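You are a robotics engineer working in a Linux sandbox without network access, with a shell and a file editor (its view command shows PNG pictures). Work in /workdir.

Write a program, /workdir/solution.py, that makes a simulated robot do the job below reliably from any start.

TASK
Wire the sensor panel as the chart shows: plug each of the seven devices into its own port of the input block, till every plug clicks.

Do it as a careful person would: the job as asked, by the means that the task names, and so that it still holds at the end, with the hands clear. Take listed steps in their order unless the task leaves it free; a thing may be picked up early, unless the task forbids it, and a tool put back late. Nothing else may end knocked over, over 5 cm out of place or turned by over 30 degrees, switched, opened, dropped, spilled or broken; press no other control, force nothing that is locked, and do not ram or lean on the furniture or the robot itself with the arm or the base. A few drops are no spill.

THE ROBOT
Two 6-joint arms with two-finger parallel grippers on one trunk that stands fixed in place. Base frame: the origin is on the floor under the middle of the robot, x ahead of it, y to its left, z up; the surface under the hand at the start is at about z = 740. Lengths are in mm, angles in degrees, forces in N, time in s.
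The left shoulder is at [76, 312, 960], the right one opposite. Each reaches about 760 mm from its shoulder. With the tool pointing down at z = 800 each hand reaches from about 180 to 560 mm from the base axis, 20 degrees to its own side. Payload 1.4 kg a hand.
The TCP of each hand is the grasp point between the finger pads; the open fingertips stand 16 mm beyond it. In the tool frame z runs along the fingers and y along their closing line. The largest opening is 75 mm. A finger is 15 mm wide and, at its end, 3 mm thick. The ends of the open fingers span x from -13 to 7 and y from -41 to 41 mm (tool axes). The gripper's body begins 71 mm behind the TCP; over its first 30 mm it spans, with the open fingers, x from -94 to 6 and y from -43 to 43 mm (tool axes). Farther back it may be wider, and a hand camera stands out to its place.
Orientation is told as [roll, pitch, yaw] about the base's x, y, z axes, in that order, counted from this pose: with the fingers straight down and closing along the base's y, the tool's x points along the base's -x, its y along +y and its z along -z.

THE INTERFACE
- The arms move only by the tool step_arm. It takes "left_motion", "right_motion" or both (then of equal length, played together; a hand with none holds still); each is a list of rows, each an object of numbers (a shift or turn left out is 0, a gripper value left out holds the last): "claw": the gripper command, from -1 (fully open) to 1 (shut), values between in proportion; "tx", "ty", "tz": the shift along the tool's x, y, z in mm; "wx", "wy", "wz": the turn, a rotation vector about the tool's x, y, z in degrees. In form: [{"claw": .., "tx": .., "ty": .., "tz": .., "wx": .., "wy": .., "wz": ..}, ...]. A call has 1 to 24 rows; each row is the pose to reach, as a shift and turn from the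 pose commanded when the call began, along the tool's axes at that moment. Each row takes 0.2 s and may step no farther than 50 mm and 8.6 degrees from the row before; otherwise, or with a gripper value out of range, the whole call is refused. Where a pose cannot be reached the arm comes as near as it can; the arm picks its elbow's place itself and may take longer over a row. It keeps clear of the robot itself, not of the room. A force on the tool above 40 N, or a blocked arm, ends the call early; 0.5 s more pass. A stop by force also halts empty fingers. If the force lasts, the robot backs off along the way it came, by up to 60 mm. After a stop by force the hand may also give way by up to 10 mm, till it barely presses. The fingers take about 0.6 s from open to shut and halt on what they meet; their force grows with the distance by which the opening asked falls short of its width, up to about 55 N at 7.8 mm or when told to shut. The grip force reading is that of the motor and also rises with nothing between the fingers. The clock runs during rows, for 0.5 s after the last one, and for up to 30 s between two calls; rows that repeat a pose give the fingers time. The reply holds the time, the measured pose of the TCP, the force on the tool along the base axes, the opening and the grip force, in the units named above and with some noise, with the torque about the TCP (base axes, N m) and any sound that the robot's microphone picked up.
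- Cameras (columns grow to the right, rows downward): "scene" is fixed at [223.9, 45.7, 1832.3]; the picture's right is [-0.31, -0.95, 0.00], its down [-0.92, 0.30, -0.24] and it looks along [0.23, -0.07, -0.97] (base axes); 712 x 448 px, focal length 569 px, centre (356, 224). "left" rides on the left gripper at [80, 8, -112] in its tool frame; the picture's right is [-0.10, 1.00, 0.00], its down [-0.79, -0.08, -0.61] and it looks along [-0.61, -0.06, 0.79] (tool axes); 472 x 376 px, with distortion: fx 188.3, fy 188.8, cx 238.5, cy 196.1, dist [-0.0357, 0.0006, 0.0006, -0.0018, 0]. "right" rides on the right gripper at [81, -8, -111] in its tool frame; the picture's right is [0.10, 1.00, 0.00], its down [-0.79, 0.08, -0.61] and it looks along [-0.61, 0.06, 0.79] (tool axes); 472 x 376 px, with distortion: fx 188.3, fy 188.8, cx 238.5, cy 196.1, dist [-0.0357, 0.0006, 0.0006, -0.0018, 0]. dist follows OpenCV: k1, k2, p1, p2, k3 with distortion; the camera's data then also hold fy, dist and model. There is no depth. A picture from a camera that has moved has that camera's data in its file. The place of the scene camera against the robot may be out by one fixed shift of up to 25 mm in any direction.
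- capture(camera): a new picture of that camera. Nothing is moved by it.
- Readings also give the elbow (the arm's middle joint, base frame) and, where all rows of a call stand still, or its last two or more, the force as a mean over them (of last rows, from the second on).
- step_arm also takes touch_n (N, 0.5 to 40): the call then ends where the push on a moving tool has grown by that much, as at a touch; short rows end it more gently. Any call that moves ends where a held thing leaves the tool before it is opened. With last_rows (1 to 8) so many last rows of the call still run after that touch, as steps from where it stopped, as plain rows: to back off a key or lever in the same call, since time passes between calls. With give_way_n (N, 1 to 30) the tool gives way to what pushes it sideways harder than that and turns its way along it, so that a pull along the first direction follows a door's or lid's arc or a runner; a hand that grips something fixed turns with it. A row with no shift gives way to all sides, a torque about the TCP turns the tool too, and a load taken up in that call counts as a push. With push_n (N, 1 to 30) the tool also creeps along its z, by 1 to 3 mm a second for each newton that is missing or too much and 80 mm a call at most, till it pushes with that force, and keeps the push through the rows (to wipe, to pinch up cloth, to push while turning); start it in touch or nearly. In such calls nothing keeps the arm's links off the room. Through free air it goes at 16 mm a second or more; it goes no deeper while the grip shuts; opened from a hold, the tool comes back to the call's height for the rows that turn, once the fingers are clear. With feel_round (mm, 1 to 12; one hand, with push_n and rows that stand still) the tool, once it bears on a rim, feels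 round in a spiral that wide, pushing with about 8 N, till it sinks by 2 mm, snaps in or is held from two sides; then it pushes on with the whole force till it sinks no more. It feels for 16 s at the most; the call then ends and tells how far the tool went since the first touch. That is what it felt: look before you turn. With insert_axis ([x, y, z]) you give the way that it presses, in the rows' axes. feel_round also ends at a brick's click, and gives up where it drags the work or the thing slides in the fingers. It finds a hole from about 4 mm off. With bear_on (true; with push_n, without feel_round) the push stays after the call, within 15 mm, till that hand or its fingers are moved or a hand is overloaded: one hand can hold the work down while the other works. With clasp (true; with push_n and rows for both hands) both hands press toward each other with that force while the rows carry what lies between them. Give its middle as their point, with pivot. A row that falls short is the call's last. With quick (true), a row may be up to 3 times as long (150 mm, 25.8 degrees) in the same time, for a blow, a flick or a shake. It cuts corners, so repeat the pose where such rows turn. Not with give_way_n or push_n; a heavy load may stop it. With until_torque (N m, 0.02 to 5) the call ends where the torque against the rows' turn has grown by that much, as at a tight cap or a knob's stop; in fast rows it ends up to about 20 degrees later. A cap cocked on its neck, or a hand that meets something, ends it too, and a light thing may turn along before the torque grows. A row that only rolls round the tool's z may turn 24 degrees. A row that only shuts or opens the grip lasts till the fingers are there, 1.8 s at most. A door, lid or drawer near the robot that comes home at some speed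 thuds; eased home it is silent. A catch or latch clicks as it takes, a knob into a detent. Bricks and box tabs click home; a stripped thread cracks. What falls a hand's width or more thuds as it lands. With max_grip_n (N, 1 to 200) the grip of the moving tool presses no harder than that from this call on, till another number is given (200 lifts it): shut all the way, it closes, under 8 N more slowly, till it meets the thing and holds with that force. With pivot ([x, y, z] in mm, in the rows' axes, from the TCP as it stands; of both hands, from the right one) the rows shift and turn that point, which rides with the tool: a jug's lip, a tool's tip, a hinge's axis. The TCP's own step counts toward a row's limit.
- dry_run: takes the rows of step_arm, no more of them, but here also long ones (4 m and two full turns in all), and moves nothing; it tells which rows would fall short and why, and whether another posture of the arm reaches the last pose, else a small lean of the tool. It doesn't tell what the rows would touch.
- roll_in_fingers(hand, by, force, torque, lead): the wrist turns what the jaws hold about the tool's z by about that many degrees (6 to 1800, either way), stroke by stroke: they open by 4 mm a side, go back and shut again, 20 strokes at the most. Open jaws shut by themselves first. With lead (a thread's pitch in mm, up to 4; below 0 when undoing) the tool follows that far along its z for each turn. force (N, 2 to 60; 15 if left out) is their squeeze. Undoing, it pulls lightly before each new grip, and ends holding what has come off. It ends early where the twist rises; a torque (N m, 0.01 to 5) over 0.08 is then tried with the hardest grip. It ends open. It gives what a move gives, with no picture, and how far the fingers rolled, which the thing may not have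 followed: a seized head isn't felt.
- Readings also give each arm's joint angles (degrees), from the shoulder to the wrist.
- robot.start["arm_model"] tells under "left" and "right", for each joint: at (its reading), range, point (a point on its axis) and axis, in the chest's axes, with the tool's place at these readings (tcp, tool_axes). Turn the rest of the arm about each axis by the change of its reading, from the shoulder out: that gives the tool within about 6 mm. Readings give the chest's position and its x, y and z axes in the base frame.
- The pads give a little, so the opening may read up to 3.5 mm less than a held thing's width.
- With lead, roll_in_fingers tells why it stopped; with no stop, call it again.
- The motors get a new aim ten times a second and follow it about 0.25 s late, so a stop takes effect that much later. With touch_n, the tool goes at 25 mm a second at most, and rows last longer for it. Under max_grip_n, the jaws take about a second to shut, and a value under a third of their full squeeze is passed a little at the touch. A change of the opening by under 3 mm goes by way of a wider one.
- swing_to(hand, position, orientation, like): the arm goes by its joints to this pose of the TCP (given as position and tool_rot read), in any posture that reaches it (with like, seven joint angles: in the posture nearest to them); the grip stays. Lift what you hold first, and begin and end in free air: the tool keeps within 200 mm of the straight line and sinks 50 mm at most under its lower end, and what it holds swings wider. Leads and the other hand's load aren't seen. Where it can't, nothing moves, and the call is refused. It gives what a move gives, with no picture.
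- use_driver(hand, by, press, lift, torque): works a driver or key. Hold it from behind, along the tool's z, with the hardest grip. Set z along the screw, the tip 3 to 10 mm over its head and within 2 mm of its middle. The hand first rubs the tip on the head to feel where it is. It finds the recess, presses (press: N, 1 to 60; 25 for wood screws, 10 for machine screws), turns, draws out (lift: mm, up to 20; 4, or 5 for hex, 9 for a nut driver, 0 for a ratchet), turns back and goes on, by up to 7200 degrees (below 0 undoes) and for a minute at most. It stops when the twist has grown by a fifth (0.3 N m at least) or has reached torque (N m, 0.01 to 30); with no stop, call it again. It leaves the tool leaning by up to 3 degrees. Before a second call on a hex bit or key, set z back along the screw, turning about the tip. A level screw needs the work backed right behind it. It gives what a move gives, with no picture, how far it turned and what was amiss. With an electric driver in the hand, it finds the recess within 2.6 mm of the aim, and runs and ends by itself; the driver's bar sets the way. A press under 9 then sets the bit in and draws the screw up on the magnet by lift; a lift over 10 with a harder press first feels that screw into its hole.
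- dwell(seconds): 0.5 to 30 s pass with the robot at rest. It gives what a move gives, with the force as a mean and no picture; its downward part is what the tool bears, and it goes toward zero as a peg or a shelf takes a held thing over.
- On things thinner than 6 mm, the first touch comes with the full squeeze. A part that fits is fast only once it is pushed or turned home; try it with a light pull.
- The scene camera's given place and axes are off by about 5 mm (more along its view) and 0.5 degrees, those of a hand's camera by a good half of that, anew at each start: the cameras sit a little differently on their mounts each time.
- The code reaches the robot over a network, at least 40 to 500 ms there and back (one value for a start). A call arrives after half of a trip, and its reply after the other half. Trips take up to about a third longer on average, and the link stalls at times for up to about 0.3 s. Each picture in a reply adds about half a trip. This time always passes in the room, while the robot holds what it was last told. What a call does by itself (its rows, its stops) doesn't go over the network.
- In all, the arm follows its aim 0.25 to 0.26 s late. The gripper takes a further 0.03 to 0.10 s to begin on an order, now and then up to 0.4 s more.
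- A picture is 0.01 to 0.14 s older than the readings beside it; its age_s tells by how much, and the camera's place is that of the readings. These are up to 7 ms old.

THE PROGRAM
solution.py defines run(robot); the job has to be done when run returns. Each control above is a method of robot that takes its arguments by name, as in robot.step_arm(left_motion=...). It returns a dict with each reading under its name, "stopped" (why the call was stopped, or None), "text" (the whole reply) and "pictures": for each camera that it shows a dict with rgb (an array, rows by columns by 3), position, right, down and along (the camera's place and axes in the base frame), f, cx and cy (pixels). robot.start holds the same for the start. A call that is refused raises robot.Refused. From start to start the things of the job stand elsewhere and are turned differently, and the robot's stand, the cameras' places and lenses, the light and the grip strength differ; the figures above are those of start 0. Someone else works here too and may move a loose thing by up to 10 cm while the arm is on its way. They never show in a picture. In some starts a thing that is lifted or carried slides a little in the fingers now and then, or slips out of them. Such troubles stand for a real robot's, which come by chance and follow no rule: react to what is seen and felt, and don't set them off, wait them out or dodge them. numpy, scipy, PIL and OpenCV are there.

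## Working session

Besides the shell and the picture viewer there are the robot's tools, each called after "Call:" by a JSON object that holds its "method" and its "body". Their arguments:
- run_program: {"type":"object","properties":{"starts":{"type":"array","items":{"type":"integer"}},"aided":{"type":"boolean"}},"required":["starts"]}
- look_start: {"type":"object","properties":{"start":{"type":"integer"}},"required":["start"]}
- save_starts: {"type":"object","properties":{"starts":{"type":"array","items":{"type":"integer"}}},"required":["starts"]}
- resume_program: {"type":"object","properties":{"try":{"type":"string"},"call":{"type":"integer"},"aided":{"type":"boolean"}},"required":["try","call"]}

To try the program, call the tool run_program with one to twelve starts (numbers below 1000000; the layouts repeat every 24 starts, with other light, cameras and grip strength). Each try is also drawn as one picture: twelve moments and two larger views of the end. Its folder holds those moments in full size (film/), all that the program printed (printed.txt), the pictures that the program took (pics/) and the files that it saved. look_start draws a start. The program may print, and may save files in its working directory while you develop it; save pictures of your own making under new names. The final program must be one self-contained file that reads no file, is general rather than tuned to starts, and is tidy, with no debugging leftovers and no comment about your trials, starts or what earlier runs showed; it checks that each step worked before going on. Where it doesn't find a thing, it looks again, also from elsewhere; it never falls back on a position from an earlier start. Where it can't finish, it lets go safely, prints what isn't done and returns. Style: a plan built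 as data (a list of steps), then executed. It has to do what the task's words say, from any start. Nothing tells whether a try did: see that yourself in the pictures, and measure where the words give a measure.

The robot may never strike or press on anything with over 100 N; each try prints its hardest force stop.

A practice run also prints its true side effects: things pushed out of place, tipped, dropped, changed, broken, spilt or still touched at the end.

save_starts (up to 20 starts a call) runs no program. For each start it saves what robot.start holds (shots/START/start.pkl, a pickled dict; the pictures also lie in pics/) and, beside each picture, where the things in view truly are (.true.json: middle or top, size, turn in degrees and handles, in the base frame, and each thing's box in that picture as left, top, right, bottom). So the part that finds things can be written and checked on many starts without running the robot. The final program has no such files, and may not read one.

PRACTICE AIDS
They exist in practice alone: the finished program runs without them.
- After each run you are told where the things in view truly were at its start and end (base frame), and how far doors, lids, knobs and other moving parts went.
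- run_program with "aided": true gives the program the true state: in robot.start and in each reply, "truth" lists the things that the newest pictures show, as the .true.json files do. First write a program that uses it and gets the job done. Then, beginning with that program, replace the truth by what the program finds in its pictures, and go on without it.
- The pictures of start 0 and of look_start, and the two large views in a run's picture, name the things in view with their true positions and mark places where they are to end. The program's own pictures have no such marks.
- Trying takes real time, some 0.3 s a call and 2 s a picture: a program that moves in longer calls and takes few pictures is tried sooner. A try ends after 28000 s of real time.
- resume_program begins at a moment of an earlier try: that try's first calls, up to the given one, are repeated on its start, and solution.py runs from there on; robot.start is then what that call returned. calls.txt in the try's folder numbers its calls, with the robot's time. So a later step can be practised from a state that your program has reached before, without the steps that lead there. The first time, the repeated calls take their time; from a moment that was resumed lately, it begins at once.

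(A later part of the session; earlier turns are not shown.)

View /workdir/tmp/a.png

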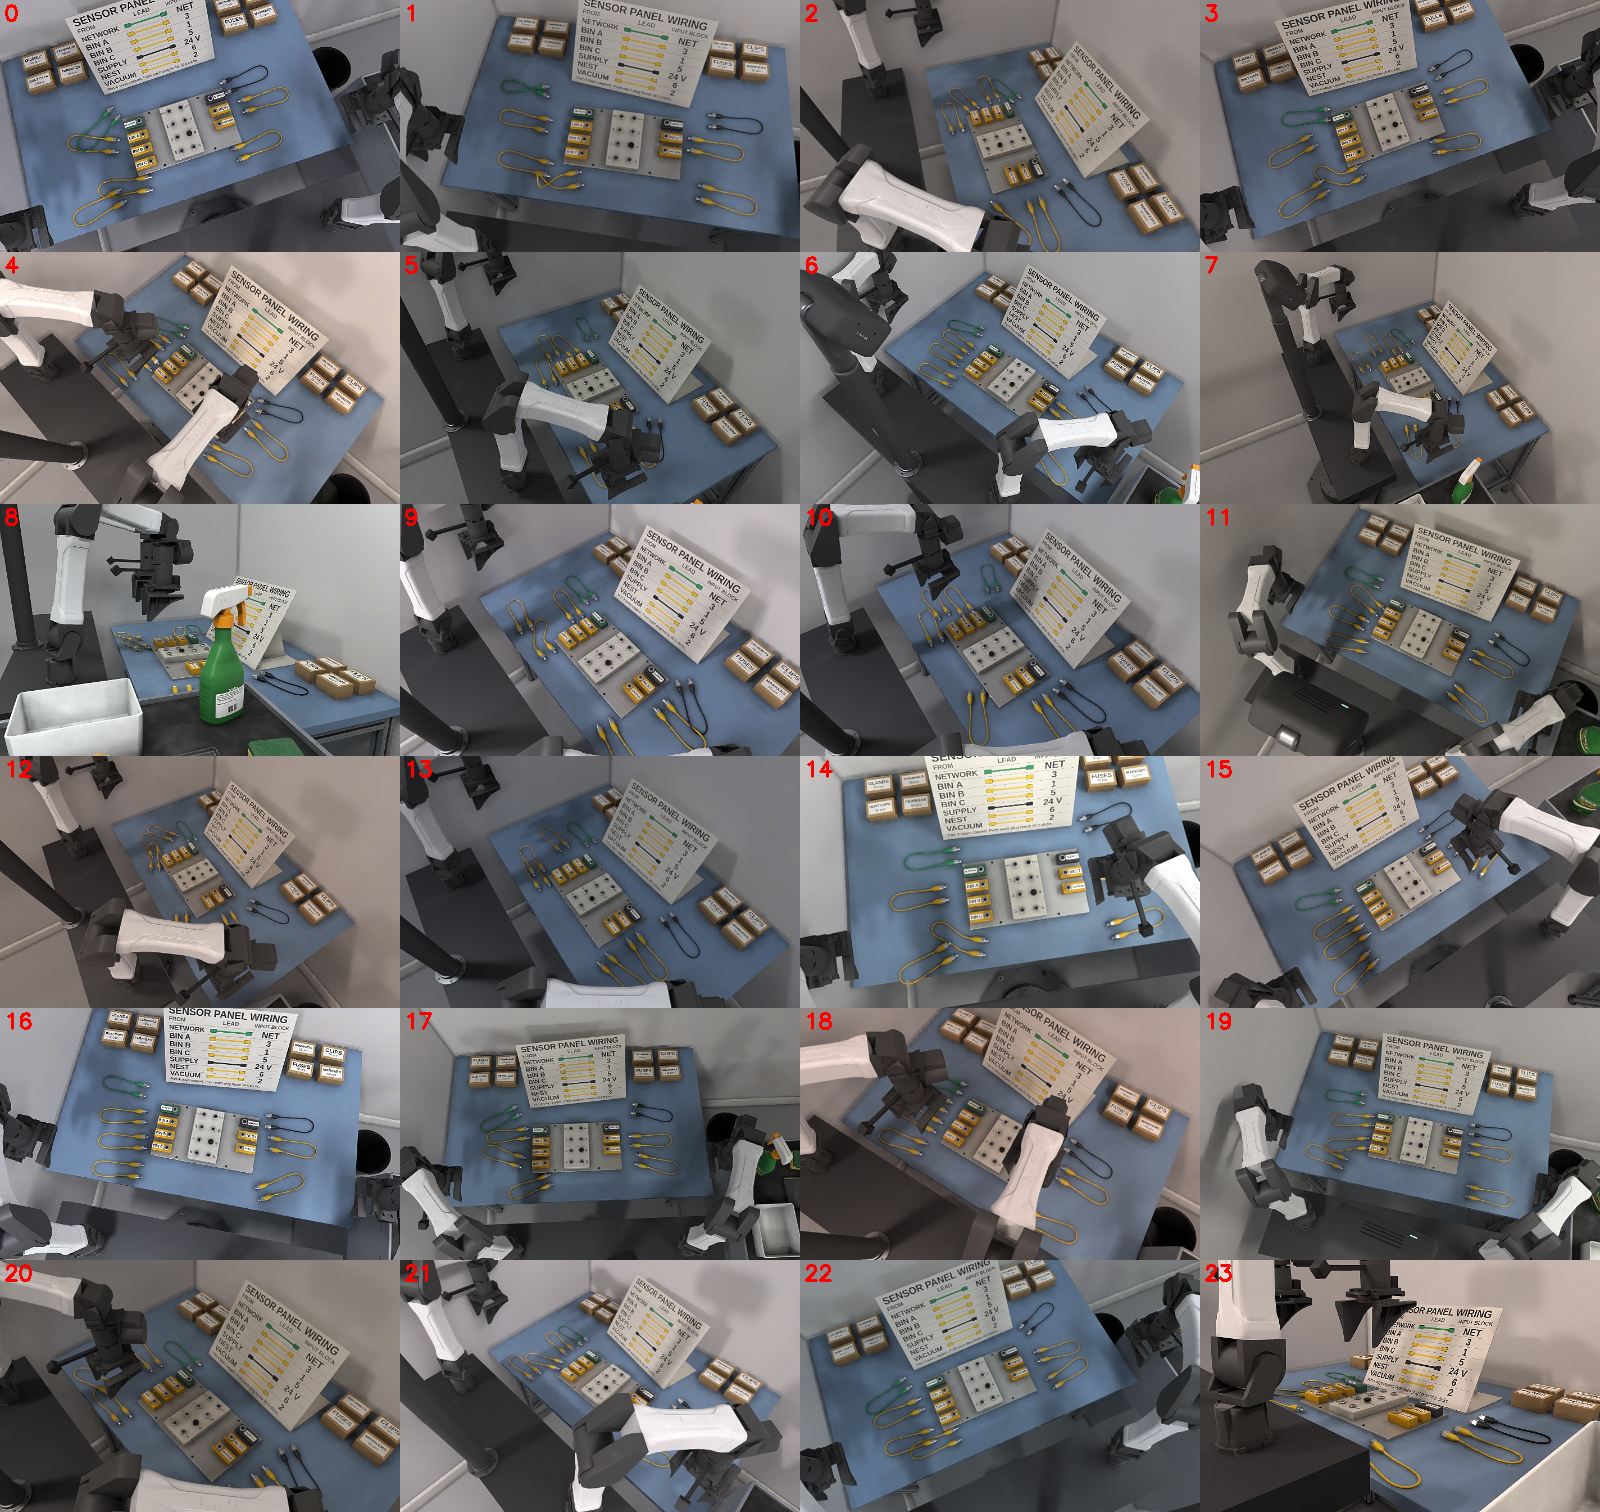

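```bash
cd /workdir && ls && wc -l src/* && cat build.py && cat src/0_head* src/1_job* src/a_geo* src/b_view*
```

```text
build.py
dev
pics
runs
shots
solution.py
src
start0
tmp
   10 src/0_head.py
    5 src/1_job_data.py
   98 src/a_geometry.py
  149 src/b_view.py
   91 src/c_panel.py
   52 src/d_hand.py
  209 src/e_plugs.py
   42 src/f_chain.py
  226 src/g_arm.py
   91 src/h_bench.py
  199 src/i_planning.py
  332 src/j_actions.py
 1504 total
import glob,sys,re
src=''.join(open(f).read() for f in sorted(glob.glob('/workdir/src/*.py')))
if 'final' in sys.argv:
    src=''.join(l for l in src.splitlines(True) if not l.rstrip().endswith('#DEV'))
else:
    src+=open('/workdir/dev/devtools.py').read()
    for a in sys.argv[1:]:
        src+='\n'+(open(a).read() if a.endswith('.py') else a)+'\n'
compile(src,'solution.py','exec')
open('/workdir/solution.py','w').write(src)
print(len(src.splitlines()),'lines')
import functools
import itertools
import math
from dataclasses import dataclass, replace

import cv2
import numpy as np
from scipy.spatial import cKDTree
from scipy.spatial.distance import cdist
from scipy.spatial.transform import Rotation

# The chart's rows: device, port. Far ports come first, so that the hand never has to reach past a plugged lead.
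WIRING = [('NETWORK', 'NET'), ('SUPPLY', '24 V'), ('BIN B', '1'), ('VACUUM', '2'), ('BIN A', '3'), ('BIN C', '5'), ('NEST', '6')]

TABLE_Z, AHEAD, MAX_GAP = 740.0, 460.0, 75.0


# ---------------------------------------------------------------- geometry

UP = np.array([0.0, 0.0, 1.0])
DOWN_POSE = np.diag([-1.0, 1.0, -1.0])


def unit(v):
    v = np.asarray(v, float)
    return v / (np.linalg.norm(v, axis=-1, keepdims=True) + 1e-12)


def rot(axis, degrees):
    return cv2.Rodrigues(unit(axis) * math.radians(degrees))[0]


def rotvec(R):
    return Rotation.from_matrix(R).as_rotvec()


def pose(R, p):
    T = np.eye(4)
    T[:3, :3], T[:3, 3] = R, p
    return T


def inv(T):
    return pose(T[:3, :3].T, -T[:3, :3].T @ T[:3, 3])


def placed(T, points):
    return np.asarray(points, float) @ T[:3, :3].T + T[:3, 3]


def shifted(T, by):
    return pose(T[:3, :3], T[:3, 3] + by)


def nudged(T, d):
    """T shifted by d[:3] (mm) and turned about its own origin by d[3:] (radians), in the outer axes."""
    return pose(cv2.Rodrigues(np.asarray(d[3:], float))[0] @ T[:3, :3], T[:3, 3] + d[:3])


def difference(A, B):
    """The nudge that takes A to B."""
    return np.r_[B[:3, 3] - A[:3, 3], rotvec(B[:3, :3] @ A[:3, :3].T)]


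def between(A, B, share):
    return nudged(A, share * difference(A, B))


def apart(A, B):
    """Distance (mm) and angle (degrees) between two poses."""
    d = difference(A, B)
    return np.linalg.norm(d[:3]), math.degrees(np.linalg.norm(d[3:]))


def squared_up(columns):
    u, _, vt = np.linalg.svd(np.array(columns, float).T)
    return u @ vt


def tool_axes(yaw, tilt):
    """At yaw 0 the hand's camera is on the robot's side of the fingers; a positive tilt lowers it."""
    return rot(UP, yaw) @ rot([0, 1, 0], -tilt) @ DOWN_POSE


def glide(A, B, most_mm, most_degrees):
    """Poses from just after A to B. Roll, tilt and yaw change evenly, so the wrist never turns round the back."""
    mm = apart(A, B)[0]
    a, b = Rotation.from_matrix([A[:3, :3] @ DOWN_POSE, B[:3, :3] @ DOWN_POSE]).as_euler('xyz', degrees=True)
    count = max(1, math.ceil(max(mm / most_mm, np.linalg.norm(b - a) / most_degrees)))
    shares = np.arange(1, count + 1)[:, None] / count
    turns = Rotation.from_euler('xyz', a + shares * (b - a), degrees=True).as_matrix() @ DOWN_POSE
    return [pose(R, p) for R, p in zip(turns, A[:3, 3] + shares * (B[:3, 3] - A[:3, 3]))]


def heading(degrees, rise=0.0):
    a, b = np.broadcast_arrays(np.radians(degrees), np.radians(rise))
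    return np.stack([np.cos(a) * np.cos(b), np.sin(a) * np.cos(b), np.sin(b)], -1)


def bearing_of(v):
    return math.degrees(math.atan2(v[1], v[0]))


def rise_of(v):
    return math.degrees(math.atan2(v[2], math.hypot(v[0], v[1])))


def grid(*ranges):
    return np.stack(np.meshgrid(*ranges, indexing='ij'), -1).reshape(-1, len(ranges)).astype(float)


def ramp(value, low, high):
    return np.clip((value - low) / (high - low), 0, 1)


# ---------------------------------------------------------------- pictures

def sample(image, uv):
    flat = uv.reshape(-1, 2).astype(np.float32)
    n = len(flat)
    flat = np.concatenate([flat, np.zeros((1024 - n % 1024, 2), np.float32)]).reshape(-1, 1024, 2)
    out = cv2.remap(image, flat, None, cv2.INTER_LINEAR, borderMode=cv2.BORDER_REPLICATE)
    return out.reshape((-1,) + image.shape[2:])[:n].reshape(uv.shape[:-1] + image.shape[2:])


class View:
    """A picture and the pose T of its camera (camera axes: right, down, along)."""

    def __init__(self, picture):
        self.rgb = np.asarray(picture['rgb'])[:, :, :3].astype(np.float32)
        self.height, self.width = self.rgb.shape[:2]
        self.focus = np.array([picture['f'], picture.get('fy', picture['f'])])
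        self.centre = np.array([picture['cx'], picture['cy']])
        self.distortion = [float(k) for k in picture.get('dist', [0] * 5)]
        self.told = pose(squared_up([picture['right'], picture['down'], picture['along']]), picture['position'])
        self.T = self.told
        self.blind = np.zeros((self.height, self.width), bool)
        r, g, b = np.moveaxis(self.rgb, 2, 0)
        total = r + g + b + 40
        self.channel = {'light': 0.5 * np.log(total), 'yellow': (r + g - 2 * b) / total, 'green': 3 * (g - r) / total}
        table = self.channel['yellow'] < -0.09
        self.table_level = float(np.median(b[table])) if table.sum() > 3000 else None
        self.table_tone = float(np.percentile(self.channel['yellow'][table], 30)) if table.sum() > 3000 else -0.2
        self.tints = {}

    def project(self, points, T=None):
        T = self.T if T is None else T
        Q = (np.asarray(points, float) - T[:3, 3]) @ T[:3, :3]
        z = np.maximum(Q[..., 2], 1e-3)
        x, y = np.clip(Q[..., 0] / z, -2.5, 2.5), np.clip(Q[..., 1] / z, -2.5, 2.5)
        k1, k2, p1, p2, _ = self.distortion
        r2 = np.minimum(x * x + y * y, 6.0)
        g = 1 + k1 * r2 + k2 * r2 * r2
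        x, y = x * g + 2 * p1 * x * y + p2 * (r2 + 2 * x * x), y * g + p1 * (r2 + 2 * y * y) + 2 * p2 * x * y
        return np.stack([x, y], -1) * self.focus + self.centre

    def shows(self, uv):
        u, v = np.round(uv[..., 0]).astype(int), np.round(uv[..., 1]).astype(int)
        inside = (u >= 2) & (u < self.width - 2) & (v >= 2) & (v < self.height - 2)
        return inside & ~self.blind[np.clip(v, 0, self.height - 1), np.clip(u, 0, self.width - 1)]

    def cover(self, bodies, grow, T=None):
        """Mask of the convex bodies (each a set of points), grown by so many pixels."""
        T = self.T if T is None else T
        mask = np.zeros(self.blind.shape, np.uint8)
        for body in bodies:
            uv = self.project(body[(body - T[:3, 3]) @ T[:3, 2] > 5], T)
            if len(uv) > 2:
                cv2.fillConvexPoly(mask, cv2.convexHull(np.round(uv).astype(np.int32)), 1)
        return cv2.dilate(mask, cv2.getStructuringElement(cv2.MORPH_ELLIPSE, (2 * grow + 1,) * 2)) > 0


class Outline:
    """Points on the edges of a known body; a camera's pose is found by laying them on a picture's edges."""

    def __init__(self):
        self.rows, self.boxes = [], []

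    def add(self, point, along, out, channel, sign, faces=(UP, -UP), part=''):
        """`sign` is 1 where the channel is higher inside the body, -1 where it is lower, 0 where either may be."""
        self.rows.append((point, along, out, *faces, channel, sign, part))

    def add_box(self, low, high, channel, sign, spacing):
        low, high, eye = np.array(low, float), np.array(high, float), np.eye(3)
        self.boxes.append((low, high))
        for i, sj, sk in itertools.product(range(3), (-1, 1), (-1, 1)):
            face_j, face_k = sj * eye[(i + 1) % 3], sk * eye[(i + 2) % 3]
            count = round((high[i] - low[i]) / spacing)
            for step in range(1, count):
                point = (low + high) / 2 + (high - low) * ((step / count - 0.5) * eye[i] + (face_j + face_k) / 2)
                self.add(point, eye[i], face_j + face_k, channel, sign, (face_j, face_k))

    def add_dark_disc(self, centre, radius, part=''):
        for out in heading(np.arange(0, 360, 30)):
            self.add(centre + radius * out, np.cross(UP, out), out, 'light', -1, part=part)

    def finish(self):
        (self.point, self.along, self.out, self.face1, self.face2,
         self.channel, self.sign, self.part) = (np.array(column) for column in zip(*self.rows))
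        return self

    def distance(self, points):
        """From the body's boxes; below zero inside one."""
        points, nearest = np.ascontiguousarray(points.T, np.float32), np.inf
        for low, high in np.array(self.boxes, np.float32)[..., None]:
            beyond = np.maximum(low - points, points - high)
            nearest = np.minimum(nearest, np.sqrt((np.maximum(beyond, 0) ** 2).sum(0)) + np.minimum(beyond.max(0), 0))
        return nearest

    def hides(self, eye, points):
        points, hidden = np.ascontiguousarray(points.T, np.float32), False
        per_mm = 1 / (eye[:, None].astype(np.float32) - points + np.float32(1e-4))
        for low, high in np.array(self.boxes, np.float32)[..., None]:
            a, b = (low + 0.3 - points) * per_mm, (high - 0.3 - points) * per_mm
            hidden = hidden | (np.maximum(np.minimum(a, b).max(0), 0) < np.minimum(np.maximum(a, b).min(0), 1))
        return hidden

    def match(self, view, T, reach, without=()):
        """The points in sight, their pixels and normals, how far off along these an edge is seen, and whether one is."""
        ray = unit(T[:3, 3] - self.point)
        f1, f2 = (ray * self.face1).sum(1), (ray * self.face2).sum(1)
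        use = np.where(self.sign == 0, np.maximum(f1, f2) > 0.05, (f1 * f2 < 0) & (np.maximum(f1, f2) > 0.2))
        uv = view.project(self.point, T)
        use &= view.shows(uv) & (ray @ T[:3, 2] < -0.3) & ~np.isin(self.part, list(without))
        use[use] = ~self.hides(T[:3, 3], self.point[use])
        index, uv = np.flatnonzero(use), uv[use]
        normal = unit(view.project(self.point[index] + 0.5 * self.along[index], T) - uv)[:, ::-1] * [1, -1]
        normal *= np.sign(((view.project(self.point[index] + 0.5 * self.out[index], T) - uv) * normal).sum(1))[:, None]
        steps = np.arange(-reach - 1.5, reach + 1.6, 0.5)
        spots = uv[:, None] + normal[:, None] * steps[:, None]
        profile = np.zeros(spots.shape[:2], np.float32)
        for name, image in view.channel.items():
            rows = self.channel[index] == name
            profile[rows] = sample(image, spots[rows])
        drop, sign = profile[:, :-4] - profile[:, 4:], self.sign[index][:, None]
        drop = np.where(sign == 0, np.abs(drop), drop * sign)
        middle = drop[:, 1:-1]
        peak = (middle >= drop[:, :-2]) & (middle > drop[:, 2:]) & (middle > 0.045)
        score = peak * np.sqrt(np.abs(middle)) * (1 - 0.5 * (steps[3:-3] / reach) ** 2)
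        i, k = np.arange(len(index)), score.argmax(1)
        a, b, c = drop[i, k], drop[i, k + 1], drop[i, k + 2]
        offset = steps[k + 3] + 0.25 * (a - c) / np.minimum(a - 2 * b + c, -1e-6)
        return index, uv, normal, offset, (score[i, k] > 0) & view.shows(spots[i, k + 3])

    def track(self, view, T, reaches, spread, without=()):
        """The fitted camera pose, the share of edge points that it explains, and its information matrix."""
        start, prior = T, np.repeat(spread, 3) ** -2.0
        for reach in reaches:
            index, uv, normal, offset, found = self.match(view, T, reach, without)
            if found.sum() < 25:
                return start, 0.0, np.zeros((6, 6))
            points, seen, normal = self.point[index[found]], (uv + normal * offset[:, None])[found], normal[found]
            now = view.project(points, T)
            error = ((seen - now) * normal).sum(1)
            J = np.stack([((view.project(points, nudged(T, d)) - now) * normal).sum(1) for d in np.eye(6) * 1e-4], 1) * 1e4
            moved, step = difference(start, T), np.zeros(6)
            for _ in range(4):
                weight = 0.5 / (1 + ((error - J @ step) / max(0.4, 0.25 * reach)) ** 2) ** 2
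                information = J.T @ (J * weight[:, None])
                step = np.linalg.solve(information + np.diag(prior), J.T @ (weight * error) - prior * moved)
            T = nudged(T, step)
        return T, float((np.abs(error - J @ step) < 0.8).sum() / len(index)), information
```

```bash
cd /workdir && cat src/c_panel* src/d_hand*
```

```text
# ---------------------------------------------------------------- the panel
# Panel frame: origin on the table under the panel's middle, x away from the robot, y to the left.

PLATE, BLOCK = (104.6, 184.5), (95.2, 51.5)        # half sizes
DEVICE_HALF_WIDTH, DEVICE_FROM, DEVICE_TO = 14.9, 113.0, 181.5
PLATE_TOP = 8.3
BOX_TOP, SOCKET_TOP = PLATE_TOP + 22.0, PLATE_TOP + 27.6
DEVICE_SOCKET_Y, PORT_Y = 127.9, 21.0
BORE = {'yellow': 4.2, 'green': 5.05, 'black': 5.9}
DEVICES = {'NETWORK': (72, 1, 'green'), 'BIN A': (24, 1, 'yellow'), 'BIN B': (-24, 1, 'yellow'), 'BIN C': (-72, 1, 'yellow'),
           'SUPPLY': (72, -1, 'black'), 'NEST': (24, -1, 'yellow'), 'VACUUM': (-24, -1, 'yellow')}
PORTS = {'NET': (72, 1, 'green'), '1': (24, 1, 'yellow'), '3': (-24, 1, 'yellow'), '5': (-72, 1, 'yellow'),
         '24 V': (72, -1, 'black'), '2': (24, -1, 'yellow'), '6': (-72, -1, 'yellow')}
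SOCKETS = {name: np.array([x, side * y, SOCKET_TOP])
           for table, y in ((DEVICES, DEVICE_SOCKET_Y), (PORTS, PORT_Y)) for name, (x, side, _) in table.items()}
CAP = np.array([-24, -PORT_Y, PLATE_TOP + 32.7])


def device_box(name):
    x, side, _ = DEVICES[name]
    near, far = sorted([side * DEVICE_FROM, side * DEVICE_TO])
    return np.array([x - DEVICE_HALF_WIDTH, near, PLATE_TOP]), np.array([x + DEVICE_HALF_WIDTH, far, BOX_TOP])


def panel_outline():
    outline = Outline()
    outline.add_box([-PLATE[0], -PLATE[1], 0], [*PLATE, PLATE_TOP], 'yellow', 1, 5)
    outline.add_box([-BLOCK[0], -BLOCK[1], PLATE_TOP], [*BLOCK, BOX_TOP], 'light', 0, 5)
    for name, (x, side, colour) in DEVICES.items():
        channel, sign = ('light', -1) if colour == 'black' else (colour, 1)
        outline.add_box(*device_box(name), channel, sign, 4)
        for edge, y in itertools.product((-1, 1), np.linspace(145, 177, 8)):
            outline.add([x + 8.3 * edge, side * y, BOX_TOP + 0.2], [0, 1, 0], [edge, 0, 0], channel, -sign)
    for name, (_, _, colour) in {**DEVICES, **PORTS}.items():
        outline.add_dark_disc(SOCKETS[name], BORE[colour], name)
    outline.add_dark_disc(CAP, 9.1)
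    for x, y in itertools.product((-96, 96), (-90, 90)):
        outline.add_dark_disc(np.array([x, y, PLATE_TOP]), 3.35)
    return outline.finish()


PANEL = panel_outline()


def panel_pattern(points):
    """Weights of table, yellow and green at these points of the panel's plan."""
    x, y = points[..., 0], points[..., 1]
    beyond = np.maximum(np.abs(x) - PLATE[0], np.abs(y) - PLATE[1])
    weights = np.stack([np.where(beyond < 0, -1.0, 0.5 * (beyond < 25)), -1.0 * (beyond < 0), 0.0 * x], -1)
    for name, (_, _, colour) in DEVICES.items():
        low, high = device_box(name)
        if colour != 'black':
            weights[(x > low[0]) & (x < high[0]) & (y > low[1]) & (y < high[1]), 1 if colour == 'yellow' else 2] = 3.0
    return weights.astype(np.float32)


def find_panel(view, table_z):
    """Searches a whole picture for the panel. Gives the camera's pose in the panel frame, share and information."""
    cell, eye = 4.0, view.told[:3, 3]
    xs, ys = eye[0] + np.arange(-500, 501, cell), eye[1] + np.arange(-600, 601, cell)
    uv = view.project(grid(xs, ys, [table_z + 0.7 * BOX_TOP]).reshape(len(xs), len(ys), 3), view.told)
    yellow, green = sample(view.channel['yellow'], uv), sample(view.channel['green'], uv)
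    plan = np.dstack([ramp(-yellow, 0.08, 0.16), ramp(yellow, 0.25, 0.45), ramp(green, 0.3, 0.5) * (yellow > -0.1)])
    plan = (plan * view.shows(uv)[..., None]).astype(np.float32)
    span = np.arange(-232, 233, cell)
    cells = grid(span, span, [0]).reshape(len(span), len(span), 3)
    guesses = []
    for turn in range(-32, 33, 4):
        score = cv2.matchTemplate(plan, panel_pattern(cells @ rot(UP, turn)), cv2.TM_CCORR)
        i, j = np.unravel_index(score.argmax(), score.shape)
        guesses.append((score[i, j], turn, xs[i] - span[0], ys[j] - span[0]))
    _, turn, x, y = max(guesses)
    return lock_on_panel(view, inv(pose(rot(UP, turn), [x, y, table_z])) @ view.told)


def lock_on_panel(view, T, without=()):
    """Fits the panel's outline from a rough pose, starting again from poses near it until the fit is clear."""
    random = np.random.default_rng(0)
    in_sight = PANEL.point[view.shows(view.project(PANEL.point, T))]
    middle = pose(np.eye(3), in_sight.mean(0) if len(in_sight) else np.zeros(3))
    best = (T, 0.0, np.zeros((6, 6)))
    for attempt in range(16):
        jolt = random.normal(size=6) * [5, 5, 8, 0.05, 0.05, 0.03] * (attempt > 0)
        guess = nudged(middle, jolt) @ inv(middle) @ (best[0] if attempt % 2 else T)
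        fit = PANEL.track(view, guess, [12, 12, 10, 8, 8, 6, 6, 5, 4, 3, 2, 2], (20, 0.08), without)
        best = max(best, fit, key=lambda fit: fit[1])
        if best[1] > 0.7:
            break
    return best


# ---------------------------------------------------------------- the hand's shape (tool frame)

PAD = np.array([0.0, 0.0, 11.0])        # the point between the pads that is put on a plug's axis
FINGER_Z = [-52, -40, -32, -25, -20, -12, -8, 0, 3, 13, 16]
FINGER_BACK = [-92, -48, -36, -31.8, -28.8, -24, -21.7, -16.5, -14.6, -5.2, -3]     # x of the slanted edge
FINGER_THICKNESS = [25, 19.2, 15.9, 12.9, 10.8, 7.4, 6.6, 5.1, 4.6, 2.8, 2.5]
FINGER_FRONT = 7.0      # x of the straight edge, on the camera's side


def hand_silhouette(gap):
    """Convex pieces of the gripper that its own camera sees."""
    def piece(outline, side=1, offset=0.0):
        return np.array([[FINGER_FRONT, side * (offset + y), z] for y, z in outline], float)
    pieces = [piece([(-37, -63), (37, -63), (38, -90), (20, -101), (20, -112), (-20, -112), (-20, -101), (-38, -90)])]
    for side in (-1, 1):
        pieces.append(np.vstack([piece([(0, 16), (3, 16), (7.4, -12), (0, -12)], side, gap / 2), [-25, side * gap / 2, -12]]))
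        pieces.append(np.vstack([piece([(0, -12), (7.4, -12), (21, -42), (25, -62), (10, -80), (0, -80)], side, gap / 2),
                                 [[-25, side * gap / 2, -12], [-60, side * gap / 2, -60]]]))
    return pieces


def finger_outline(gap):
    outline, faces = Outline(), ([1, 0, 0], [-1, 0, 0])
    for side in (-1, 1):
        def outer(z):
            return np.array([FINGER_FRONT, side * (gap / 2 + np.interp(z, FINGER_Z, FINGER_THICKNESS)), z])

        def inner(z):
            return np.array([np.interp(z, FINGER_Z, FINGER_BACK), side * gap / 2, z])

        for edge, out, lowest in ((outer, side, -39), (inner, -side, -31)):
            for z in np.arange(lowest, 13, 1.5):
                outline.add(edge(z), unit(edge(z + 0.3) - edge(z - 0.3)), [0, out, 0], 'light', -1, faces)
        for y in (0.3, 0.8, 1.3):
            outline.add([FINGER_FRONT, side * (gap / 2 + y), 14.6], [0, 1, 0], UP, 'light', -1, faces)
    return outline.finish()


@functools.lru_cache
def hand_balls(gap):
    """Balls (x, y, z, radius) that fill the fingers, the gripper's body, the wrist and the camera on its stalk."""
    balls = [[x, y, z, 12] for x, y, z in grid([-82, -57, -32, -6], [-31, -10, 10, 31], [-76, -95])]
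    balls += [[-44, 0, -130, 35], [-44, 0, -167, 45], [-44, 0, -230, 45], [87, -6, -119, 15], [87, 6, -119, 15]]
    balls += [[x, 0, -128, 10] for x in (5, 25, 45, 65)] + [[-94, y, -71, 0] for y in (-43, -21, 0, 21, 43)]
    for side, z in itertools.product((-1, 1), (16, 13, 8, 3, -4, -12, -22, -32, -42, -52)):
        back, thickness = np.interp(z, FINGER_Z, FINGER_BACK), np.interp(z, FINGER_Z, FINGER_THICKNESS)
        for x in np.linspace(back, FINGER_FRONT, 2 + int((FINGER_FRONT - back) / 12)):
            taper = np.interp(x, [back, FINGER_FRONT], [0.6 if z > -50 else 1, 1])
            balls += [[x, side * (gap / 2 + y), z, 0] for y in (0, thickness * taper)]
    return np.array(balls, float)
```

```bash
cd /workdir && cat src/e_plugs* src/f_chain*
```

```text
# ---------------------------------------------------------------- plugs and cables

PLUG_LENGTH, BODY_FROM, BODY_TO, BODY_RADIUS, REST_HEIGHT = 54.0, 22.0, 40.0, 7.6, 8.0
CABLE_RADIUS, CABLE_LENGTH, CABLE_STEP = 2.3, 295.0, 7.0


def plug_radius(back):
    """Radius of a plug so far behind its tip: nose, nut, coloured body, taper, cable."""
    return np.interp(back, [0, 10.9, 11, BODY_FROM - 0.1, BODY_FROM, BODY_TO, PLUG_LENGTH], [5, 5, 9, 9, BODY_RADIUS, BODY_RADIUS, CABLE_RADIUS + 0.5])


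def plug_probes():
    """Places on and beside a plug (back from the tip, sideways), and whether they should have its colour."""
    probes = []
    for back in np.arange(25, 53, 3.0):
        radius = plug_radius(back)
        probes += [(back, side * (radius - 1.5), 1) for side in (-1, 1)] + [(back, side * (radius + 1.5), -1) for side in (-1, 1)]
    for side in (-4.5, -1.5, 1.5, 4.5):
        probes += [(BODY_FROM + step, side, 1) for step in (1.5, 3.5)] + [(BODY_FROM - step, side, -1) for step in (1.5, 3.5)]
    probes += [(back, 0, 1) for back in (30, 38, 46, 55)] + [(back, side * 12, -1) for back in (28, 42) for side in (-1, 1)]
    return np.array(probes).T


PROBE_BACK, PROBE_SIDE, PROBE_SIGN = plug_probes()
PROBE_RISE = np.sqrt(np.maximum(plug_radius(np.maximum(PROBE_BACK, BODY_FROM)) ** 2 - PROBE_SIDE ** 2, 0)) * (PROBE_BACK < BODY_FROM + 4)


@dataclass(eq=False)
class Plug:
    colour: str
    tip: np.ndarray
    axis: np.ndarray        # the way the nose points
    score: float = 0.0
    cable: np.ndarray = None        # points along its cable

    def at(self, back):
        return self.tip - np.multiply.outer(back, self.axis)


def tint(view, colour, widened=False):
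    """Per pixel: 0.5 where it has this colour, -0.5 where it has not; and whether the pixel can tell."""
    if (colour, widened) not in view.tints:
        r, g, b = np.moveaxis(view.rgb, 2, 0)
        if colour == 'yellow':
            level = ramp(view.channel['yellow'], 0.05, 0.5)
        elif colour == 'green':
            level = ramp((g - np.maximum(r, 0.8 * b)) / (r + g + b + 40), 0.02, 0.18)
        else:
            bright = (view.rgb.max(2) + 1.5 * np.maximum(b - r, 0)) / view.table_level
            around = cv2.morphologyEx(cv2.blur(bright, (3, 3)), cv2.MORPH_CLOSE, np.ones((27, 27)))       # allows for shadows
            level = 1 - ramp(bright / np.clip(around, 0.55, 1.5), 0.33, 0.65)
        alike = [device_box(name) for name in DEVICES if colour in (DEVICES[name][2], 'black')]
        alike += [PANEL.boxes[1]] * (colour == 'black')
        known = ~view.blind & ~(view.cover([grid(*zip(low, high + [0, 0, 4])) for low, high in alike], 2) & (level > 0.2))
        known[[0, -1]] = known[:, [0, -1]] = False
        level = cv2.dilate(level * known, np.ones((3, 3))) if widened else level
        view.tints[colour, widened] = np.dstack([(level - 0.5) * known, known]).astype(np.float32)
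    return view.tints[colour, widened]


def probe_plugs(view, colour, tips, axes):
    """How well each probe of each supposed plug agrees with the picture, and whether it is in sight."""
    toward = view.T[:3, 3] - (tips - 30 * axes)
    side = unit(np.cross(axes, toward))
    points = (tips[:, None] - PROBE_BACK[:, None] * axes[:, None] + PROBE_SIDE[:, None] * side[:, None]
              + PROBE_RISE[:, None] * np.cross(side, axes)[:, None])
    seen = sample(tint(view, colour), view.project(points))
    clear = ~PANEL.hides(view.T[:3, 3], tips - 30 * axes)[:, None]
    return 2 * seen[..., 0] * PROBE_SIGN * clear, seen[..., 1] * clear


def plug_evidence(views, colour, tips, axes):
    """Agreement (up to 1) of the probes on each plug and of those beside it; what few pictures show counts for less."""
    groups = np.stack([PROBE_SIGN > 0, PROBE_SIGN < 0], 1).astype(np.float32)
    agreement, count = 0.0, 0.3 * groups.sum(0)
    for view in views:
        agrees, known = probe_plugs(view, colour, tips, axes)
        agreement, count = agreement + agrees @ groups, count + known @ groups
    return agreement / count


def plug_score(views, plug):
    evidence = plug_evidence(views, plug.colour, plug.tip[None], plug.axis[None])
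    return float(min(evidence.mean(), evidence.min() + 0.25))


def climb(score, start, spread, rounds=9, count=160):
    """Cross-entropy search for the highest score near `start`."""
    random = np.random.default_rng(0)
    mean, covariance = np.array(start, float), np.diag(np.square(spread))
    for _ in range(rounds):
        trials = random.multivariate_normal(mean, covariance, count)
        best = trials[np.argsort(score(trials))[-count // 8:]]
        covariance = 0.25 * covariance + 0.75 * (best - mean).T @ (best - mean) / len(best)
        mean = best.mean(0)
    return mean


def fit_plug(views, plug, shift=3.0, turn=8.0):
    """The plug's pose refined against the pictures. It can't lie in the table, and mostly lies on it."""
    def unpack(trials):
        axes = heading(trials[:, 3], trials[:, 4])
        return trials[:, :3] + 30 * axes, axes

    def score(trials):
        tips, axes = unpack(trials)
        lowest = np.min([tips[:, 2] - back * axes[:, 2] - radius for back, radius in ((2, 4), (12, 8), (36, 7.6))], 0)
        return plug_evidence(views, plug.colour, tips, axes).mean(1) - 0.006 * np.minimum(np.abs(lowest), 4 - np.minimum(lowest, 0))

    start = [*plug.at(30), bearing_of(plug.axis), rise_of(plug.axis)]
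    tips, axes = unpack(climb(score, start, [shift] * 3 + [turn] * 2)[None])
    fitted = Plug(plug.colour, tips[0], axes[0])
    fitted.score = plug_score(views, fitted)
    if abs(fitted.axis[2] - 0.07) < 0.1 and fitted.at(30)[2] < REST_HEIGHT + 2:
        fitted.axis = unit(fitted.axis * [1, 1, 0])
        fitted.tip = np.array([*fitted.tip[:2], REST_HEIGHT])
    return fitted


def slide_plug(view, plug, directions, spread, turn=0.0):
    """The plug shifted along these directions only, and turned about the vertical, to where one picture shows it."""
    spread = np.r_[spread, max(turn, 1e-3)]

    def unpack(trials):
        axes = heading(bearing_of(plug.axis) + trials[:, -1], rise_of(plug.axis))
        return plug.at(30) + trials[:, :-1] @ directions + 30 * axes, axes

    def score(trials):
        return plug_evidence([view], plug.colour, *unpack(trials)).mean(1) - ((trials / spread) ** 2).sum(1) / 150

    best = climb(score, np.zeros(len(spread)), spread, rounds=6, count=120)[None]
    tips, axes = unpack(best)
    return Plug(plug.colour, tips[0], axes[0], score(best)[0])


def is_credible(views, plug):
    """A loose plug is seen from two places, rests on something, and a cable leaves it."""
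    spine = plug.at(np.arange(2, PLUG_LENGTH, 5))
    room = np.minimum(PANEL.distance(spine), spine[:, 2]) - plug_radius(np.arange(2, PLUG_LENGTH, 5))
    return (plug.score > 0.3 and -4 < room.min() < 14 and sum(plug_score([view], plug) > 0.25 for view in views) >= 2
            and cable_evidence(views, plug.colour, plug.at(np.array([56.0, 60, 64]))).mean() > 0.1)


def find_plugs(views, colour, area, seated):
    """The plugs of one colour over these points (x, y) of the table, other than the seated ones."""
    seeds = np.vstack([np.c_[area, np.full(len(area), z)] for z in np.arange(REST_HEIGHT, 50, 5.5)])
    cross = np.array([[0, 0, 0], [4.5, 0, 0], [-4.5, 0, 0], [0, 4.5, 0], [0, -4.5, 0]])
    for offsets, needed in ((cross[:1], 0.1), (cross, 0.15)):
        seen = sum(sample(tint(view, colour), view.project(seeds[:, None] + offsets)).mean(1) for view in views)
        level = seen[:, 0] / (seen[:, 1] + 0.5)
        seeds, level = seeds[level > needed], level[level > needed]
    seeds = seeds[np.argsort(-level)]
    seeds = seeds[PANEL.distance(seeds) > 5]
    axes = heading(*grid(np.arange(0, 360, 15), [0, -22]).T)
    guesses = []
    while len(seeds) and len(guesses) < 150:
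        scores = plug_evidence(views, colour, seeds[0] + 32 * axes, axes).mean(1)
        guesses.append(Plug(colour, seeds[0] + 32 * axes[scores.argmax()], axes[scores.argmax()], scores.max()))
        seeds = seeds[np.linalg.norm(seeds - seeds[0], axis=1) > 6]
    plugs = []

    def is_new(plug):
        return all(np.linalg.norm(other.at(np.arange(20, 54, 4)) - plug.at(32), axis=1).min() > least
                   for others, least in ((plugs, 11), (seated, 15)) for other in others)

    for guess in sorted(guesses, key=lambda plug: -plug.score)[:40]:
        if guess.score > 0.2 and is_new(guess):
            plug = fit_plug(views, guess)
            if is_new(plug) and is_credible(views, plug):
                plugs.append(plug)
    return plugs


def cable_evidence(views, colour, points):
    """Above zero where the pictures agree that a cable of this colour may be."""
    total, count = 0.0, 0.0
    for view in views:
        level, known = sample(tint(view, colour, widened=True), view.project(points)).T
        known = known * ~PANEL.hides(view.T[:3, 3], points)
        total, count = total + known * np.clip(4 * level + 0.6, -1.4, 1.0), count + known
    return total / np.maximum(count, 3)


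def trace_cable(views, plug, others):
    """Follows a plug's cable through the pictures. Gives (evidence, path) for each of the other plugs it may end at."""
    step, width = CABLE_STEP, 120
    bends = np.vstack([[0, 0], 0.2 * heading(np.arange(0, 360, 60))[:, :2], 0.45 * heading(np.arange(0, 360, 30))[:, :2]])
    paths, ways, scores = plug.at(PLUG_LENGTH) + grid(*[[-1.5, 0, 1.5]] * 3)[:, None], np.tile(-plug.axis, (27, 1)), np.zeros(27)
    endings = {}
    for count in range(1, int((CABLE_LENGTH + 30) / step)):
        across = unit(np.cross(ways, [0.01, 0.02, 1]))
        turned = unit(ways[:, None] + bends[:, :1] * across[:, None] + bends[:, 1:] * np.cross(ways, across)[:, None]).reshape(-1, 3)
        parent = np.repeat(np.arange(len(ways)), len(bends))
        points = paths[parent, -1] + step * turned
        points[:, 2] = np.maximum(points[:, 2], CABLE_RADIUS)
        turned = unit(points - paths[parent, -1])
        total = scores[parent] + cable_evidence(views, plug.colour, points) - 2.5 * ((turned - ways[parent]) ** 2).sum(1)
        order = np.argsort(-total)
        cells = np.round(points[order] / 3.5) @ [1e6, 1e3, 1]
        keep = order[np.sort(np.unique(cells, return_index=True)[1])[:width]]
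        paths, ways, scores = np.concatenate([paths[parent[keep]], points[keep, None]], 1), turned[keep], total[keep]
        if count * step > CABLE_LENGTH - 35:
            for number, other in enumerate(others):
                arrived = (np.linalg.norm(paths[:, -1] - other.at(PLUG_LENGTH), axis=1) < 7) & (ways @ other.axis > 0.6)
                if other is not plug and arrived.any() and scores[arrived][0] / count > endings.get(number, (-9,))[0]:
                    endings[number] = (scores[arrived][0] / count, paths[arrived][0])
    return endings, (scores[0] / count, paths[0])


# ---------------------------------------------------------------- the arms

class Chain:
    """An arm's kinematics in the base frame."""

    JOINTS = [0, 1, 3, 4, 5, 6]

    def __init__(self, start, side):
        model, chest = start['arm_model'][side], np.array(start['chest position'])
        self.at = np.array(model['at'])[self.JOINTS]
        self.low, self.high = np.array(model['range'])[self.JOINTS].T
        self.point = np.array(model['point'])[self.JOINTS] + chest
        self.axis = unit(model['axis'])[self.JOINTS]
        self.tool = pose(squared_up(model['tool_axes']), model['tcp'] + chest)

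    def forward(self, q):
        """The tool's pose, and a point and the direction of each joint's axis."""
        R, p = np.eye(3), np.zeros(3)
        points, axes = [], []
        for axis, point, angle in zip(self.axis, self.point, np.radians(q - self.at)):
            points.append(R @ point + p)
            axes.append(R @ axis)
            turn = cv2.Rodrigues(axis * angle)[0]
            p, R = p + R @ (point - turn @ point), R @ turn
        return pose(R, p) @ self.tool, np.array(points), np.array(axes)

    def solve(self, T, q, margin):
        """Joint angles for T, at least `margin` degrees within their ranges, and by how much they miss it."""
        low, high = self.low + margin, self.high - margin
        low[2] += 5 * margin        # a stretched elbow positions poorly
        q = np.clip(q, low, high)
        for _ in range(25):
            F, points, axes = self.forward(q)
            error = np.r_[T[:3, 3] - F[:3, 3], 200 * cv2.Rodrigues(T[:3, :3] @ F[:3, :3].T)[0].ravel()]
            if np.linalg.norm(error) < 0.1:
                break
            J = np.vstack([np.cross(axes, F[:3, 3] - points).T, 200 * axes.T])
            step = np.degrees(np.linalg.solve(J.T @ J + 30 * np.eye(6), J.T @ error))
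            q = np.clip(q + step / max(1, np.abs(step).max() / 25), low, high)
        return q, np.linalg.norm(error)
```

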